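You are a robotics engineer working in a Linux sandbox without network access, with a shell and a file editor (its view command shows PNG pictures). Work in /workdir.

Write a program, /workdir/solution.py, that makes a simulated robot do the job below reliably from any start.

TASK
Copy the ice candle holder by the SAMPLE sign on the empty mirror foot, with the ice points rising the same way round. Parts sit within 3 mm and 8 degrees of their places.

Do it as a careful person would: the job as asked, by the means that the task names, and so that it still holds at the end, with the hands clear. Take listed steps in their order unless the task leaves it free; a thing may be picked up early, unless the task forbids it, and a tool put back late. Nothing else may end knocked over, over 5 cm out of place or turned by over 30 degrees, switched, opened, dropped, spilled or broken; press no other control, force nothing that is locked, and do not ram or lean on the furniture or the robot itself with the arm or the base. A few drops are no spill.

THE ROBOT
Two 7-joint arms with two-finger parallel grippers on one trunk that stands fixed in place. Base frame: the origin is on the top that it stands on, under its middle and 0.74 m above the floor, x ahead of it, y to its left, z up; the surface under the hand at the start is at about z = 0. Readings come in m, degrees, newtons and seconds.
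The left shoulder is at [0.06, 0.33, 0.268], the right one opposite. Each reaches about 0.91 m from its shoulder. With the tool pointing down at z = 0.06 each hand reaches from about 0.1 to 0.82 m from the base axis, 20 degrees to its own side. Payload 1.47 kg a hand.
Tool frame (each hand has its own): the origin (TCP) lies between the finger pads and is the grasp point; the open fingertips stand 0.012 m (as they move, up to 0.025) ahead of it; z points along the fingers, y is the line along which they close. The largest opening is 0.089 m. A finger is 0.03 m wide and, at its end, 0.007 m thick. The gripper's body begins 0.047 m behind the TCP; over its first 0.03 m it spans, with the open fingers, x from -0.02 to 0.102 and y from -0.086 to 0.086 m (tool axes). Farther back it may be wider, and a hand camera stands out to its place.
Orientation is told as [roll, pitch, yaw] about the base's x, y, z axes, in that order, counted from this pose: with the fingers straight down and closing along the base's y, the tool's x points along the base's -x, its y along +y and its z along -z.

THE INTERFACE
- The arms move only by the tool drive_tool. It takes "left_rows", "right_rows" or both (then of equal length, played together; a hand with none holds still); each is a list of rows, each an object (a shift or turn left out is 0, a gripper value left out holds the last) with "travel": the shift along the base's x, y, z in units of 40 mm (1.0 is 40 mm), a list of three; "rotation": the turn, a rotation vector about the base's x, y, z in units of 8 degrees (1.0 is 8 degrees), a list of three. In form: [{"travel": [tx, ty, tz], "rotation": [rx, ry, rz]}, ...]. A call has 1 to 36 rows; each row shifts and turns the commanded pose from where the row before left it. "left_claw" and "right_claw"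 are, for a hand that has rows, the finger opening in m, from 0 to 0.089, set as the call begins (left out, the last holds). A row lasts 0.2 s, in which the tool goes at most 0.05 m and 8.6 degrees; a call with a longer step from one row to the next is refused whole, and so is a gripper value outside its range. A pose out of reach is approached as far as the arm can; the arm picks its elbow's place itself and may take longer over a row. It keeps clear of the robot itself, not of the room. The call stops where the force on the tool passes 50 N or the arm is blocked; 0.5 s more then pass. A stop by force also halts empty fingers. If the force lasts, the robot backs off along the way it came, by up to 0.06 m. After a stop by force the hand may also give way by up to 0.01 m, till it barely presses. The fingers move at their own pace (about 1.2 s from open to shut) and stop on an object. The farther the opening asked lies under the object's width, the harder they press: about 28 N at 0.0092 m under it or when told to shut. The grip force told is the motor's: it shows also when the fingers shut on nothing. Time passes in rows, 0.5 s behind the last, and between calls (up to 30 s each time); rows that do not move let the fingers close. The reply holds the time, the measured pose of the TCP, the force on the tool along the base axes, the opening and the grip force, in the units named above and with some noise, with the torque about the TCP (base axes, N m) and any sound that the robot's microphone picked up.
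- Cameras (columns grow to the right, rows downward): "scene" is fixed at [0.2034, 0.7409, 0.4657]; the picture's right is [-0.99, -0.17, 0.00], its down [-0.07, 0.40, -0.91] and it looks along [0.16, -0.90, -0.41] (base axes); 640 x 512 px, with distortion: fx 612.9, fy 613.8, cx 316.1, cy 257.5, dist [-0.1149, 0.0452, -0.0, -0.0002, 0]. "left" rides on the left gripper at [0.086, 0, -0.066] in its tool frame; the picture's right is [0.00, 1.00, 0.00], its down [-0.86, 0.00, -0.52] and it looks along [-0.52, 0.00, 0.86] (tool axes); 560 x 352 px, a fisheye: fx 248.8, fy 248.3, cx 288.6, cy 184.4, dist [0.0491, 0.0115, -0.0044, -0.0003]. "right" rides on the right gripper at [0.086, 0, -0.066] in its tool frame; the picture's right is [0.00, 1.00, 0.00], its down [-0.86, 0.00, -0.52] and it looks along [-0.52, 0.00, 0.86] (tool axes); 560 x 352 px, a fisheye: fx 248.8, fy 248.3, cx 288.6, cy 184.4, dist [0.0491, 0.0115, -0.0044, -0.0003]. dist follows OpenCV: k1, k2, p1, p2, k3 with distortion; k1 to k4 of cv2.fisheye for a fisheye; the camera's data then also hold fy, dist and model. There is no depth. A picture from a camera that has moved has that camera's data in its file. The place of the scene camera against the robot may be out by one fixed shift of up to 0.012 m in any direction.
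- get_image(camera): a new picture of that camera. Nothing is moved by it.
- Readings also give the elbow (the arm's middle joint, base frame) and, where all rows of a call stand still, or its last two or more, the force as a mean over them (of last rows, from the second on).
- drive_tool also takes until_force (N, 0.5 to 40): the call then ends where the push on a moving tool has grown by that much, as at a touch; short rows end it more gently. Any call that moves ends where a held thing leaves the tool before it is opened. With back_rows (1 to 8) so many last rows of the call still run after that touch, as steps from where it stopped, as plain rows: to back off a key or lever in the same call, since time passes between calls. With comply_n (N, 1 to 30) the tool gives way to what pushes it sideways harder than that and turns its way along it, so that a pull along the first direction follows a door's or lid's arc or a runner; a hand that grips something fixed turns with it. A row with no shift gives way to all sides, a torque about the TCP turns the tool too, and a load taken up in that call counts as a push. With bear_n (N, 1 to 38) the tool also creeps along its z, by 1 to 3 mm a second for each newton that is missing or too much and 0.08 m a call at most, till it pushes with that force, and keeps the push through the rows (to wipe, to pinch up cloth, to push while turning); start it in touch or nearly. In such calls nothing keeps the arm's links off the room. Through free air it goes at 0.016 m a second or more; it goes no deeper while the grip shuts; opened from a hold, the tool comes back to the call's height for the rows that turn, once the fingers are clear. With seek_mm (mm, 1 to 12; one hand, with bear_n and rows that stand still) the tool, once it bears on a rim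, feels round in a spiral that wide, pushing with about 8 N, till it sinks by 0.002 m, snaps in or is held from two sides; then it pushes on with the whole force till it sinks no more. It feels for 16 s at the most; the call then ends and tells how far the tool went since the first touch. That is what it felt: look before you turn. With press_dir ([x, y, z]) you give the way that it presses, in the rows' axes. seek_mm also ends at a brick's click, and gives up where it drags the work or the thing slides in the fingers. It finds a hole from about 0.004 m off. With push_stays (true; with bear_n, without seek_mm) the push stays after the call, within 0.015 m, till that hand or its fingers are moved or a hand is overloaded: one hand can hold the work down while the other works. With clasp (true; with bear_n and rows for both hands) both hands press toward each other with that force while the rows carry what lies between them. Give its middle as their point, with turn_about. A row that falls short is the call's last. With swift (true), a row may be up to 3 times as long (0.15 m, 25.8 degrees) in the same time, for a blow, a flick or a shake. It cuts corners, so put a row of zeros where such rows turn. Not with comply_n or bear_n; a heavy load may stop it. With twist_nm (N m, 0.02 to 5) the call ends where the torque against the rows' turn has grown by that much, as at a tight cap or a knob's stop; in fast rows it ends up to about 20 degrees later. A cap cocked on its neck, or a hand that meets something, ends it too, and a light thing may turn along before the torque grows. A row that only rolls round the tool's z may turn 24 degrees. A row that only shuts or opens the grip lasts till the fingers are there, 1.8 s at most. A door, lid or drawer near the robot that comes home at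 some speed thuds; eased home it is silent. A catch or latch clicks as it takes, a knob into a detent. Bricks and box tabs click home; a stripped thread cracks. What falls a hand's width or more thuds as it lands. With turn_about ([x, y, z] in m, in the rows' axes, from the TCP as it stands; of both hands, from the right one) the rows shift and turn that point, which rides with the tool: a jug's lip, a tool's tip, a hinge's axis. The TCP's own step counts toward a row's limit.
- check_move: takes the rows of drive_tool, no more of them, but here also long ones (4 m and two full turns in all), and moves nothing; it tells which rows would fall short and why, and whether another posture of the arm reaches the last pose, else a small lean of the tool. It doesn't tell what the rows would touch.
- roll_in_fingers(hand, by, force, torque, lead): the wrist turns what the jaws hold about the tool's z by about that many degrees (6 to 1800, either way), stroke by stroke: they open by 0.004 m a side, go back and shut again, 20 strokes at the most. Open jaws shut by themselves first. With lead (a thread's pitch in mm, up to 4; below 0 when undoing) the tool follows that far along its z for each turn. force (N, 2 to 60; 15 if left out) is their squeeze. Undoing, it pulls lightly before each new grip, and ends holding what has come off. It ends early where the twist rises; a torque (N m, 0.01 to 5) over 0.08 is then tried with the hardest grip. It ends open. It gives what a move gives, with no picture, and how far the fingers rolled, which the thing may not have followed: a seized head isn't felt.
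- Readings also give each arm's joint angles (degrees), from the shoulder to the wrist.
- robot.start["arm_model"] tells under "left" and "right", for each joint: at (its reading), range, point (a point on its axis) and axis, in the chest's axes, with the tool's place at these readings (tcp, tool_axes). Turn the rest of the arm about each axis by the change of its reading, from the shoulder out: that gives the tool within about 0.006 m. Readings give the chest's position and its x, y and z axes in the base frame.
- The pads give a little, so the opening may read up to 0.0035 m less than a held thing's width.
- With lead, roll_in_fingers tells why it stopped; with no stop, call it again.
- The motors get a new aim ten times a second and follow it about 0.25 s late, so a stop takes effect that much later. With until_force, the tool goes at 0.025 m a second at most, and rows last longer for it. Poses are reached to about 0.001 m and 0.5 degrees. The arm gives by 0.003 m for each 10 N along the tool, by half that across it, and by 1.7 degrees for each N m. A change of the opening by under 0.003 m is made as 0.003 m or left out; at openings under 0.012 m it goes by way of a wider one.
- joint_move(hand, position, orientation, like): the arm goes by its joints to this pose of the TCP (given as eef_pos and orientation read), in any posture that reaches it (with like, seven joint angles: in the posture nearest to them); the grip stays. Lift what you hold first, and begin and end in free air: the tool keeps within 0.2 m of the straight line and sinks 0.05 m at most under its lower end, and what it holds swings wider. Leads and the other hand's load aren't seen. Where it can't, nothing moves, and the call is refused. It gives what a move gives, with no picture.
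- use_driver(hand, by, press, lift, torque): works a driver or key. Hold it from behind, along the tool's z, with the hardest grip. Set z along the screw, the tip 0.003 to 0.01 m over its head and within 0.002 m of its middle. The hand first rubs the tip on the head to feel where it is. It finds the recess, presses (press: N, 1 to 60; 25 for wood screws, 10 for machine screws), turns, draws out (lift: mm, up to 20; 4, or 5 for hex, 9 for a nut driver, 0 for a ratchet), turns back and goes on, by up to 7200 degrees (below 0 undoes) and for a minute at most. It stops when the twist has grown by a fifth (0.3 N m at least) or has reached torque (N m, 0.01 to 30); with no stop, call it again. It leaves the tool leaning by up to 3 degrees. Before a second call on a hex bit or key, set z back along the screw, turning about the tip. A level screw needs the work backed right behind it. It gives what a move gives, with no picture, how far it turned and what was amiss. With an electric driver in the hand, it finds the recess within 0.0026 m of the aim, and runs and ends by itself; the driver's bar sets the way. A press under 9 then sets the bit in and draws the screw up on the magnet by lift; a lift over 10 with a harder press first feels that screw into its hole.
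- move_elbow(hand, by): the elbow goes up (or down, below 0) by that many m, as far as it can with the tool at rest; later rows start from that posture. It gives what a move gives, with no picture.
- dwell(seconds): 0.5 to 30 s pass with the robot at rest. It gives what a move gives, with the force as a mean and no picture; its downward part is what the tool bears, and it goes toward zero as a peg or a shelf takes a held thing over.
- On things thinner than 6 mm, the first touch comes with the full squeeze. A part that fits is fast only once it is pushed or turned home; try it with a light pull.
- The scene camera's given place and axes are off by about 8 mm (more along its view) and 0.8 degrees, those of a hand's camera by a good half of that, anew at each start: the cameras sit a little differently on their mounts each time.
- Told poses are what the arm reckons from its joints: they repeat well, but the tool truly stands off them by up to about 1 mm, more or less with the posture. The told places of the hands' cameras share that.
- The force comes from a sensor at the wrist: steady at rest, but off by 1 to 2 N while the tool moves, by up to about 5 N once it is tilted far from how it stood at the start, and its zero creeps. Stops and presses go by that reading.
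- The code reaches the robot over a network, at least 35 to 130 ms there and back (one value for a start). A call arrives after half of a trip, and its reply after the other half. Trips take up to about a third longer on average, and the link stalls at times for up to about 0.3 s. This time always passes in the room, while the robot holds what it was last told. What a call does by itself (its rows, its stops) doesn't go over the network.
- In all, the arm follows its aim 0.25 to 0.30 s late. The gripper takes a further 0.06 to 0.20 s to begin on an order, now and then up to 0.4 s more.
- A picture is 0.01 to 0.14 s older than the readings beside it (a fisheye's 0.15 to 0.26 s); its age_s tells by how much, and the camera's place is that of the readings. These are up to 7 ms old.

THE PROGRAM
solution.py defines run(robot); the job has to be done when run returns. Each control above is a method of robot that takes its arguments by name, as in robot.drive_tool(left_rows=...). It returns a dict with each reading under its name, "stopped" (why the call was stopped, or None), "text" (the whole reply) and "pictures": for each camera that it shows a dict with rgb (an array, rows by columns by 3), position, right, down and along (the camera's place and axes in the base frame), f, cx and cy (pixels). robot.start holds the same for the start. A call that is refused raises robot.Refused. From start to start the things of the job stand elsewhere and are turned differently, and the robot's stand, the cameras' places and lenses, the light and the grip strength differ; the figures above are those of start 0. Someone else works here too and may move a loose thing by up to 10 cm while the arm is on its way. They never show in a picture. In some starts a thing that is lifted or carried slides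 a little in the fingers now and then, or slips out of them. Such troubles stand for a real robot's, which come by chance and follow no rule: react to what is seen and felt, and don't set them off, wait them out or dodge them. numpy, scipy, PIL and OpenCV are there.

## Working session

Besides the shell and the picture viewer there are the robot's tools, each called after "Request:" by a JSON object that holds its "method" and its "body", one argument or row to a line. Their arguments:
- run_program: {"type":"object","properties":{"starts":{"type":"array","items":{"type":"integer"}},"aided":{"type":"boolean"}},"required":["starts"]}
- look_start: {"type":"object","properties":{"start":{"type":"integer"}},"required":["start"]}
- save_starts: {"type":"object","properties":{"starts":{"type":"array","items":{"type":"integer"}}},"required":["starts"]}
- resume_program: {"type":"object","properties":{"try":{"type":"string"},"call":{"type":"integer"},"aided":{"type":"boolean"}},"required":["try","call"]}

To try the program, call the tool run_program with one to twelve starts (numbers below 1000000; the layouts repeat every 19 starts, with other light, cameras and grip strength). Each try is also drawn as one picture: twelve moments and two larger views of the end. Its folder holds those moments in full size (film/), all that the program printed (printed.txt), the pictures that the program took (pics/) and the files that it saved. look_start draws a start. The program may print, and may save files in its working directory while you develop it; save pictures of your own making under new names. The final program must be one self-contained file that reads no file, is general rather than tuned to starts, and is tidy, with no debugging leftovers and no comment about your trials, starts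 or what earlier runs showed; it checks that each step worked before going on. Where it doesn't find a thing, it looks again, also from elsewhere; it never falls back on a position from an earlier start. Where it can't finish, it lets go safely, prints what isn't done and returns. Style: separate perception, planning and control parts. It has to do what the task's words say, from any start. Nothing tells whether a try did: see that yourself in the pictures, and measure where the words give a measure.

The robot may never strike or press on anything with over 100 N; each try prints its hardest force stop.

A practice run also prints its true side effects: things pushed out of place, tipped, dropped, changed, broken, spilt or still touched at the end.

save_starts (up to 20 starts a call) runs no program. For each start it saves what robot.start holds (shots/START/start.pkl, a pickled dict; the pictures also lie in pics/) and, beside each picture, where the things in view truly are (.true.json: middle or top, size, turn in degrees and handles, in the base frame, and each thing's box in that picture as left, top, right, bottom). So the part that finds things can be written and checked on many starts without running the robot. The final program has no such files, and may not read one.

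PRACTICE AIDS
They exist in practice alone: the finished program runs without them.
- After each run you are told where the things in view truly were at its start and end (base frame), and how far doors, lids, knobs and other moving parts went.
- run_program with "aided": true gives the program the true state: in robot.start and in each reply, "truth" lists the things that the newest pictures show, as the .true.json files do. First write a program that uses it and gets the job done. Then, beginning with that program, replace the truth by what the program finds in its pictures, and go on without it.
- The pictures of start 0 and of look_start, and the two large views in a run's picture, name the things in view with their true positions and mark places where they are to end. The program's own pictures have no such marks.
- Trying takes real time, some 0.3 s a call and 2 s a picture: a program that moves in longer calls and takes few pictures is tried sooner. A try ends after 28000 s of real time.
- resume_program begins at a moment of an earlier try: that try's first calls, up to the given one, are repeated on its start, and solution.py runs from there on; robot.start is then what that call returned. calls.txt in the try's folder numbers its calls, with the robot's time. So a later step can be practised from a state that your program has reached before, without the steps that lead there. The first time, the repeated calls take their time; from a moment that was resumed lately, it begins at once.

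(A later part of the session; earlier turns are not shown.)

Request:
{"method": "run_program", "body": {
  "starts": [60,61,63,64,66,68,71,74],
  "aided": true
}}

```text
start 60: the program ran to its end; ended at 1195 s after 625 calls; force stops 0; side effects: none; picture: runs/021_start60/film.png
truly, at the start (base frame, m): empty mirror foot middle [0.363, 0.015, 0.02], turned -90.0 degrees; stemmed candle cup middle [0.365, -0.214, 0.039], turned 98.0 degrees; purple tea light middle [0.482, -0.243, 0.028], turned -142.0 degrees; clear ice point middle [0.194, 0.119, 0.021], turned -3.0 degrees; teal ice point middle [0.196, 0.255, 0.027], turned 131.0 degrees; clear ice point middle [0.201, -0.136, 0.033], turned 173.0 degrees; teal ice point middle [0.264, 0.078, 0.047], turned -156.0 degrees; clear ice point middle [0.298, -0.23, 0.057], turned -90.0 degrees; teal ice point middle [0.298, -0.11, 0.063], turned -90.0 degrees; goblet stand middle [0.413, -0.12, 0.018], turned -90.0 degrees; right ice rack middle [0.298, -0.17, 0.016], turned -90.0 degrees; finished ice candle holder middle [0.453, 0.18, 0.064], turned -90.0 degrees; sample sign middle [0.338, 0.21, 0.022], turned -90.0 degrees; left ice rack middle [0.263, 0.18, 0.016], turned -90.0 degrees; blue project board middle [0.373, 0.015, 0.004], turned -90.0 degrees
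truly, at the end (base frame, m): empty mirror foot middle [0.363, 0.015, 0.02], turned -90.0 degrees; stemmed candle cup middle [0.363, 0.015, 0.05], turned 44.0 degrees; purple tea light middle [0.364, 0.016, 0.09], turned -151.0 degrees; clear ice point middle [0.321, 0.039, 0.04], turned -30.0 degrees; teal ice point middle [0.363, 0.064, 0.046], turned 150.0 degrees; clear ice point middle [0.404, 0.039, 0.052], turned 30.0 degrees; teal ice point middle [0.405, -0.009, 0.058], turned -150.0 degrees; clear ice point middle [0.363, -0.033, 0.064], turned 30.0 degrees; teal ice point middle [0.321, -0.009, 0.07], turned -90.0 degrees; red tape gun middle [0.162, 0.699, 0.029], turned 10.0 degrees; sample sign middle [0.338, 0.21, 0.022], turned -90.0 degrees; finished ice candle holder middle [0.453, 0.18, 0.064], turned -90.0 degrees
real 2039 s, 175 pictures Setback: the 66 mm clear ice point slipped out of the fingers. | Setback: the candle cup slipped out of the fingers. | Setback: the mirror foot is no longer where it was. | Setback: the tea light slipped out of the fingers. | Setback: the 90 mm clear ice point slipped out of the fingers. | The candle holder is built.

start 61: the program ran to its end; ended at 1106 s after 600 calls; force stops 0; side effects: none; picture: runs/021_start61/film.png
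truly, at the start (base frame, m): empty mirror foot middle [0.363, 0.013, 0.02], turned -89.0 degrees; stemmed candle cup middle [0.406, -0.254, 0.039], turned 162.0 degrees; purple tea light middle [0.496, -0.242, 0.028], turned 53.0 degrees; clear ice point middle [0.304, 0.136, 0.029], turned -13.0 degrees; teal ice point middle [0.277, 0.314, 0.035], turned -116.0 degrees; clear ice point middle [0.224, -0.157, 0.041], turned 3.0 degrees; teal ice point middle [0.221, 0.114, 0.047], turned -19.0 degrees; clear ice point middle [0.301, -0.233, 0.057], turned -89.0 degrees; teal ice point middle [0.299, -0.113, 0.063], turned -89.0 degrees; goblet stand middle [0.415, -0.122, 0.018], turned -89.0 degrees; finished ice candle holder middle [0.451, 0.179, 0.064], turned -89.0 degrees; right ice rack middle [0.3, -0.173, 0.016], turned -89.0 degrees; sample sign middle [0.336, 0.208, 0.022], turned -89.0 degrees; left ice rack middle [0.261, 0.177, 0.016], turned -89.0 degrees; blue project board middle [0.373, 0.013, 0.004], turned -89.0 degrees
truly, at the end (base frame, m): empty mirror foot middle [0.363, 0.013, 0.02], turned -89.0 degrees; stemmed candle cup middle [0.363, 0.013, 0.05], turned 78.0 degrees; purple tea light middle [0.363, 0.013, 0.09], turned 60.0 degrees; clear ice point middle [0.321, 0.036, 0.04], turned -29.0 degrees; teal ice point middle [0.363, 0.061, 0.046], turned -89.0 degrees; clear ice point middle [0.404, 0.037, 0.052], turned 30.0 degrees; teal ice point middle [0.405, -0.011, 0.058], turned -30.0 degrees; clear ice point middle [0.364, -0.035, 0.064], turned -90.0 degrees; teal ice point middle [0.322, -0.011, 0.07], turned -89.0 degrees; red tape gun middle [0.162, 0.699, 0.029], turned 10.0 degrees; sample sign middle [0.336,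 0.208, 0.022], turned -89.0 degrees; finished ice candle holder middle [0.451, 0.179, 0.064], turned -89.0 degrees
real 1850 s, 170 pictures Setback: the 66 mm clear ice point slipped out of the fingers. | Setback: the candle cup slipped out of the fingers. | Setback: the candle cup has turned too far in the fingers. | Setback: the tea light slipped out of the fingers. | Setback: the 102 mm teal ice point slipped out of the fingers. | The candle holder is built.

start 63: the program ran to its end; ended at 2097 s after 1160 calls; force stops 0; side effects: none; picture: runs/021_start63/film.png
truly, at the start (base frame, m): empty mirror foot middle [0.324, -0.02, 0.02], turned -89.0 degrees; stemmed candle cup middle [0.337, -0.279, 0.039], turned 1.0 degrees; purple tea light middle [0.456, -0.289, 0.028], turned -78.0 degrees; clear ice point middle [0.142, 0.109, 0.021], turned -87.0 degrees; teal ice point middle [0.118, 0.218, 0.027], turned 97.0 degrees; clear ice point middle [0.214, -0.162, 0.041], turned 10.0 degrees; teal ice point middle [0.157, 0.016, 0.039], turned -102.0 degrees; clear ice point middle [0.261, -0.266, 0.057], turned -89.0 degrees; teal ice point middle [0.26, -0.146, 0.063], turned -89.0 degrees; finished ice candle holder middle [0.412, 0.146, 0.064], turned -89.0 degrees; goblet stand middle [0.375, -0.155, 0.018], turned -89.0 degrees; sample sign middle [0.297, 0.175, 0.022], turned -89.0 degrees; right ice rack middle [0.261, -0.206, 0.016], turned -89.0 degrees; blue project board middle [0.334, -0.02, 0.004], turned -89.0 degrees; left ice rack middle [0.222, 0.144, 0.016], turned -89.0 degrees
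truly, at the end (base frame, m): empty mirror foot middle [0.324, -0.02, 0.02], turned -90.0 degrees; stemmed candle cup middle [0.324, -0.02, 0.05], turned 0.0 degrees; purple tea light middle [0.484, -0.132, 0.028], turned -82.0 degrees; clear ice point middle [0.283, 0.004, 0.04], turned -90.0 degrees; teal ice point middle [0.324, 0.028, 0.046], turned 90.0 degrees; clear ice point middle [0.366, 0.004, 0.052], turned 30.0 degrees; teal ice point middle [0.366, -0.043, 0.058], turned -149.0 degrees; clear ice point middle [0.324, -0.068, 0.064], turned -91.0 degrees; teal ice point middle [0.283, -0.044, 0.07], turned 30.0 degrees; red tape gun middle [0.112, 0.649, 0.029], turned 10.0 degrees; right ice rack middle [0.26, -0.206, 0.016], turned -89.0 degrees
real 3303 s, 363 pictures did not close on the tea light. | Setback: the fingers did not close on the tea light. | Setback: the fingers did not close on the tea light. | Setback: the fingers did not close on the tea light. | Setback: the tea light slipped out of the fingers. | Setback: the fingers did not close on the tea light. | Setback: the fingers did not close on the tea light. | Setback: the tea light has turned too far in the fingers. | Setback: there is no room for the fingers at the tea light. | Setback: the tea light is no longer where it was. | Setback: the 90 mm clear ice point slipped out of the fingers. | Setback: the 102 mm teal ice point slipped out of the fingers. | Not done. Not in place: tea light.

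start 64: the program ran to its end; ended at 2394 s after 1137 calls; force stops 0; side effects: none; picture: runs/021_start64/film.png
truly, at the start (base frame, m): empty mirror foot middle [0.364, 0.022, 0.02], turned -90.0 degrees; stemmed candle cup middle [0.388, -0.271, 0.039], turned -115.0 degrees; purple tea light middle [0.478, -0.269, 0.028], turned 20.0 degrees; clear ice point middle [0.181, 0.173, 0.021], turned 47.0 degrees; teal ice point middle [0.245, 0.297, 0.035], turned 103.0 degrees; clear ice point middle [0.233, -0.167, 0.041], turned 46.0 degrees; teal ice point middle [0.25, 0.079, 0.047], turned 103.0 degrees; clear ice point middle [0.299, -0.223, 0.057], turned -90.0 degrees; teal ice point middle [0.299, -0.103, 0.063], turned -90.0 degrees; goblet stand middle [0.414, -0.113, 0.018], turned -90.0 degrees; right ice rack middle [0.299, -0.163, 0.016], turned -90.0 degrees; finished ice candle holder middle [0.454, 0.187, 0.064], turned -90.0 degrees; sample sign middle [0.339, 0.217, 0.022], turned -90.0 degrees; blue project board middle [0.374, 0.022, 0.004], turned -90.0 degrees; left ice rack middle [0.264, 0.187, 0.016], turned -90.0 degrees
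truly, at the end (base frame, m): empty mirror foot middle [0.364, 0.022, 0.02], turned -90.0 degrees; stemmed candle cup middle [0.229, 0.067, 0.021], turned -90.0 degrees; purple tea light middle [0.478, -0.269, 0.028], turned 20.0 degrees; clear ice point middle [0.322, 0.046, 0.04], turned 30.0 degrees; teal ice point middle [0.364, 0.07, 0.046], turned -30.0 degrees; clear ice point middle [0.405, 0.046, 0.052], turned 30.0 degrees; teal ice point middle [0.405, -0.002, 0.058], turned 90.0 degrees; clear ice point middle [0.364, -0.026, 0.064], turned -90.0 degrees; teal ice point middle [0.322, -0.002, 0.07], turned 29.0 degrees; red tape gun middle [0.162, 0.699, 0.029], turned 10.0 degrees; sample sign middle [0.339, 0.217, 0.022], turned -90.0 degrees; finished ice candle holder middle [0.454, 0.187, 0.064], turned -90.0 degrees
real 4191 s, 380 pictures up is not in sight. | Setback: the candle cup is not in sight. | Setback: the candle cup is not in sight. | Setback: the candle cup is not in sight. | Setback: the candle cup is not in sight. | Setback: the candle cup is not in sight. | Setback: the candle cup is not in sight. | Setback: the candle cup is not in sight. | Setback: the 102 mm teal ice point slipped out of the fingers. | Setback: the 102 mm teal ice point met something on its way down. | Setback: the fingers met something at the 102 mm teal ice point. | Setback: the fingers met something at the 102 mm teal ice point. | Setback: the 102 mm teal ice point does not go into its seat. | Not done. Not in place: candle cup, tea light.

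start 66: the program ran to its end; ended at 2364 s after 1217 calls; force stops 0; side effects: ic light on the floor; picture: runs/021_start66/film.png
truly, at the start (base frame, m): empty mirror foot middle [0.37, -0.094, 0.02], turned -90.0 degrees; stemmed candle cup middle [0.409, -0.33, 0.039], turned 105.0 degrees; purple tea light middle [0.475, -0.135, 0.028], turned 94.0 degrees; clear ice point middle [0.195, 0.117, 0.021], turned 54.0 degrees; teal ice point middle [0.182, 0.145, 0.01], turned 99.0 degrees; clear ice point middle [0.254, -0.259, 0.041], turned 95.0 degrees; teal ice point middle [0.221, 0.047, 0.047], turned -12.0 degrees; clear ice point middle [0.306, -0.339, 0.057], turned -90.0 degrees; teal ice point middle [0.306, -0.219, 0.063], turned -90.0 degrees; finished ice candle holder middle [0.459, 0.072, 0.064], turned -90.0 degrees; goblet stand middle [0.421, -0.228, 0.018], turned -90.0 degrees; sample sign middle [0.343, 0.101, 0.022], turned -90.0 degrees; left ice rack middle [0.269, 0.071, 0.016], turned -90.0 degrees; right ice rack middle [0.306, -0.279, 0.016], turned -90.0 degrees; blue project board middle [0.38, -0.093, 0.004], turned -90.0 degrees
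truly, at the end (base frame, m): empty mirror foot middle [0.37, -0.094, 0.02], turned -90.0 degrees; stemmed candle cup middle [0.369, -0.094, 0.05], turned 155.0 degrees; clear ice point middle [0.328, -0.07, 0.04], turned 90.0 degrees; teal ice point middle [0.369, -0.046, 0.046], turned 151.0 degrees; clear ice point middle [0.411, -0.069, 0.052], turned 91.0 degrees; teal ice point middle [0.411, -0.117, 0.058], turned -30.0 degrees; clear ice point middle [0.37, -0.141, 0.064], turned 30.0 degrees; teal ice point middle [0.328, -0.118, 0.07], turned -90.0 degrees; red tape gun middle [0.162, 0.599, 0.029], turned 10.0 degrees; right ice rack middle [0.307, -0.282, 0.016], turned -90.0 degrees; goblet stand middle [0.421, -0.228, 0.018], turned -90.0 degrees
real 3784 s, 368 pictures r in the fingers. | Setback: the tea light slipped out of the fingers. | Setback: neither hand can take the tea light. | Setback: neither hand can take the tea light. | Setback: neither hand can take the tea light. | Setback: neither hand can take the tea light. | Setback: neither hand can take the tea light. | Setback: neither hand can take the tea light. | Setback: neither hand can take the tea light. | Setback: neither hand can take the tea light. | Setback: neither hand can take the tea light. | Setback: neither hand can take the tea light. | Setback: neither hand can take the tea light. | Setback: the 90 mm clear ice point slipped out of the fingers. | Not done. Not in place: tea light.

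start 68: the program ran to its end; ended at 1231 s after 653 calls; force stops 0; side effects: none; picture: runs/021_start68/film.png
truly, at the start (base frame, m): empty mirror foot middle [0.369, 0.003, 0.02], turned -91.0 degrees; stemmed candle cup middle [0.477, -0.257, 0.039], turned 82.0 degrees; purple tea light middle [0.382, -0.268, 0.028], turned 102.0 degrees; clear ice point middle [0.204, 0.179, 0.021], turned 27.0 degrees; teal ice point middle [0.177, 0.275, 0.027], turned 70.0 degrees; clear ice point middle [0.261, -0.161, 0.041], turned -157.0 degrees; teal ice point middle [0.165, 0.097, 0.039], turned -1.0 degrees; clear ice point middle [0.302, -0.242, 0.057], turned -91.0 degrees; teal ice point middle [0.303, -0.122, 0.063], turned -91.0 degrees; goblet stand middle [0.418, -0.133, 0.018], turned -91.0 degrees; right ice rack middle [0.303, -0.182, 0.016], turned -91.0 degrees; finished ice candle holder middle [0.461, 0.167, 0.064], turned -91.0 degrees; blue project board middle [0.379, 0.003, 0.004], turned -91.0 degrees; sample sign middle [0.346, 0.198, 0.022], turned -91.0 degrees; left ice rack middle [0.271, 0.169, 0.016], turned -91.0 degrees
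truly, at the end (base frame, m): empty mirror foot middle [0.369, 0.003, 0.02], turned -91.0 degrees; stemmed candle cup middle [0.369, 0.003, 0.05], turned -81.0 degrees; purple tea light middle [0.369, 0.003, 0.09], turned 100.0 degrees; clear ice point middle [0.328, 0.027, 0.04], turned 30.0 degrees; teal ice point middle [0.37, 0.051, 0.046], turned 29.0 degrees; clear ice point middle [0.411, 0.026, 0.052], turned 29.0 degrees; teal ice point middle [0.411, -0.022, 0.058], turned 30.0 degrees; clear ice point middle [0.369, -0.045, 0.064], turned 89.0 degrees; teal ice point middle [0.327, -0.02, 0.07], turned -91.0 degrees; red tape gun middle [0.162, 0.699, 0.029], turned 10.0 degrees; sample sign middle [0.346, 0.198, 0.022], turned -91.0 degrees
real 2070 s, 182 pictures Setback: the 66 mm clear ice point slipped out of the fingers. | Setback: the tea light is no longer where it was. | Setback: the candle cup slipped out of the fingers. | Setback: the tea light slipped out of the fingers. | Setback: the 90 mm clear ice point slipped out of the fingers. | Setback: the arm was stopped with the 90 mm clear ice point. | The candle holder is built.

start 71: the program ran to its end; ended at 1339 s after 732 calls; force stops 0; side effects: none; picture: runs/021_start71/film.png
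truly, at the start (base frame, m): empty mirror foot middle [0.359, -0.005, 0.02], turned -88.0 degrees; stemmed candle cup middle [0.371, -0.142, 0.039], turned 17.0 degrees; purple tea light middle [0.466, 0.002, 0.028], turned 13.0 degrees; clear ice point middle [0.21, 0.15, 0.029], turned 55.0 degrees; teal ice point middle [0.172, 0.225, 0.01], turned -179.0 degrees; clear ice point middle [0.3, -0.192, 0.045], turned -88.0 degrees; teal ice point middle [0.295, 0.094, 0.047], turned -78.0 degrees; clear ice point middle [0.302, -0.252, 0.057], turned -88.0 degrees; teal ice point middle [0.299, -0.132, 0.063], turned -88.0 degrees; goblet stand middle [0.414, -0.138, 0.018], turned -88.0 degrees; right ice rack middle [0.3, -0.192, 0.016], turned -88.0 degrees; blue project board middle [0.369, -0.005, 0.004], turned -88.0 degrees; finished ice candle holder middle [0.444, 0.163, 0.064], turned -88.0 degrees; sample sign middle [0.328, 0.189, 0.022], turned -88.0 degrees; left ice rack middle [0.254, 0.157, 0.016], turned -88.0 degrees
truly, at the end (base frame, m): empty mirror foot middle [0.36, -0.005, 0.02], turned -88.0 degrees; stemmed candle cup middle [0.36, -0.005, 0.05], turned 27.0 degrees; purple tea light middle [0.359, -0.005, 0.09], turned 179.0 degrees; clear ice point middle [0.317, 0.018, 0.04], turned 32.0 degrees; teal ice point middle [0.358, 0.043, 0.046], turned 92.0 degrees; clear ice point middle [0.4, 0.02, 0.052], turned -88.0 degrees; teal ice point middle [0.402, -0.028, 0.058], turned -88.0 degrees; clear ice point middle [0.361, -0.053, 0.064], turned -148.0 degrees; teal ice point middle [0.318, -0.03, 0.07], turned -89.0 degrees; red tape gun middle [0.162, 0.699, 0.029], turned 10.0 degrees; sample sign middle [0.328, 0.189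, 0.022], turned -88.0 degrees; right ice rack middle [0.3, -0.192, 0.016], turned -86.0 degrees
real 2204 s, 211 pictures Setback: the 54 mm teal ice point is no longer where it was. | Setback: the 78 mm teal ice point slipped out of the fingers. | Setback: the candle cup slipped out of the fingers. | Setback: the tea light slipped out of the fingers. | Setback: the 90 mm clear ice point slipped out of the fingers. | Setback: the 90 mm clear ice point is not in sight. | Setback: the 90 mm clear ice point is not in sight. | Setback: the 90 mm clear ice point slipped out of the fingers. | The candle holder is built.

start 74: the program ran to its end; ended at 1825 s after 999 calls; force stops 0; side effects: none; picture: runs/021_start74/film.png
truly, at the start (base frame, m): empty mirror foot middle [0.354, 0.025, 0.02], turned -89.0 degrees; stemmed candle cup middle [0.501, -0.155, 0.039], turned -169.0 degrees; purple tea light middle [0.391, -0.295, 0.025], turned -76.0 degrees; clear ice point middle [0.215, 0.196, 0.029], turned 162.0 degrees; teal ice point middle [0.26, 0.325, 0.035], turned -137.0 degrees; clear ice point middle [0.233, -0.128, 0.041], turned 76.0 degrees; teal ice point middle [0.212, 0.132, 0.047], turned 37.0 degrees; clear ice point middle [0.291, -0.22, 0.057], turned -89.0 degrees; teal ice point middle [0.29, -0.1, 0.063], turned -89.0 degrees; goblet stand middle [0.405, -0.109, 0.018], turned -89.0 degrees; finished ice candle holder middle [0.442, 0.191, 0.064], turned -89.0 degrees; right ice rack middle [0.291, -0.16, 0.016], turned -89.0 degrees; sample sign middle [0.327, 0.22, 0.022], turned -89.0 degrees; blue project board middle [0.364, 0.025, 0.004], turned -89.0 degrees; left ice rack middle [0.252, 0.189, 0.016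], turned -89.0 degrees
truly, at the end (base frame, m): empty mirror foot middle [0.354, 0.025, 0.02], turned -89.0 degrees; stemmed candle cup middle [0.354, 0.025, 0.05], turned -179.0 degrees; purple tea light middle [0.355, 0.025, 0.09], turned 21.0 degrees; clear ice point middle [0.312, 0.048, 0.04], turned 151.0 degrees; teal ice point middle [0.353, 0.073, 0.046], turned -149.0 degrees; clear ice point middle [0.395, 0.05, 0.052], turned 30.0 degrees; teal ice point middle [0.396, 0.002, 0.058], turned 31.0 degrees; clear ice point middle [0.355, -0.023, 0.064], turned -89.0 degrees; teal ice point middle [0.312, 0.001, 0.07], turned -149.0 degrees; red tape gun middle [0.162, 0.699, 0.029], turned 10.0 degrees; sample sign middle [0.327, 0.22, 0.022], turned -89.0 degrees; finished ice candle holder middle [0.442, 0.191, 0.064], turned -89.0 degrees
real 3026 s, 293 pictures ngers. | Setback: the 66 mm clear ice point is no longer where it was. | Setback: the 66 mm clear ice point is not in sight. | Setback: the candle cup slipped out of the fingers. | Setback: the tea light is no longer where it was. | Setback: the tea light slipped out of the fingers. | Setback: the tea light slipped out of the fingers. | Setback: the 102 mm teal ice point slipped out of the fingers. | Setback: the 102 mm teal ice point slipped out of the fingers. | Setback: the 102 mm teal ice point slipped out of the fingers. | Setback: there is no room for the fingers at the 102 mm teal ice point. | Setback: the 102 mm teal ice point slipped out of the fingers. | The candle holder is built.
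```

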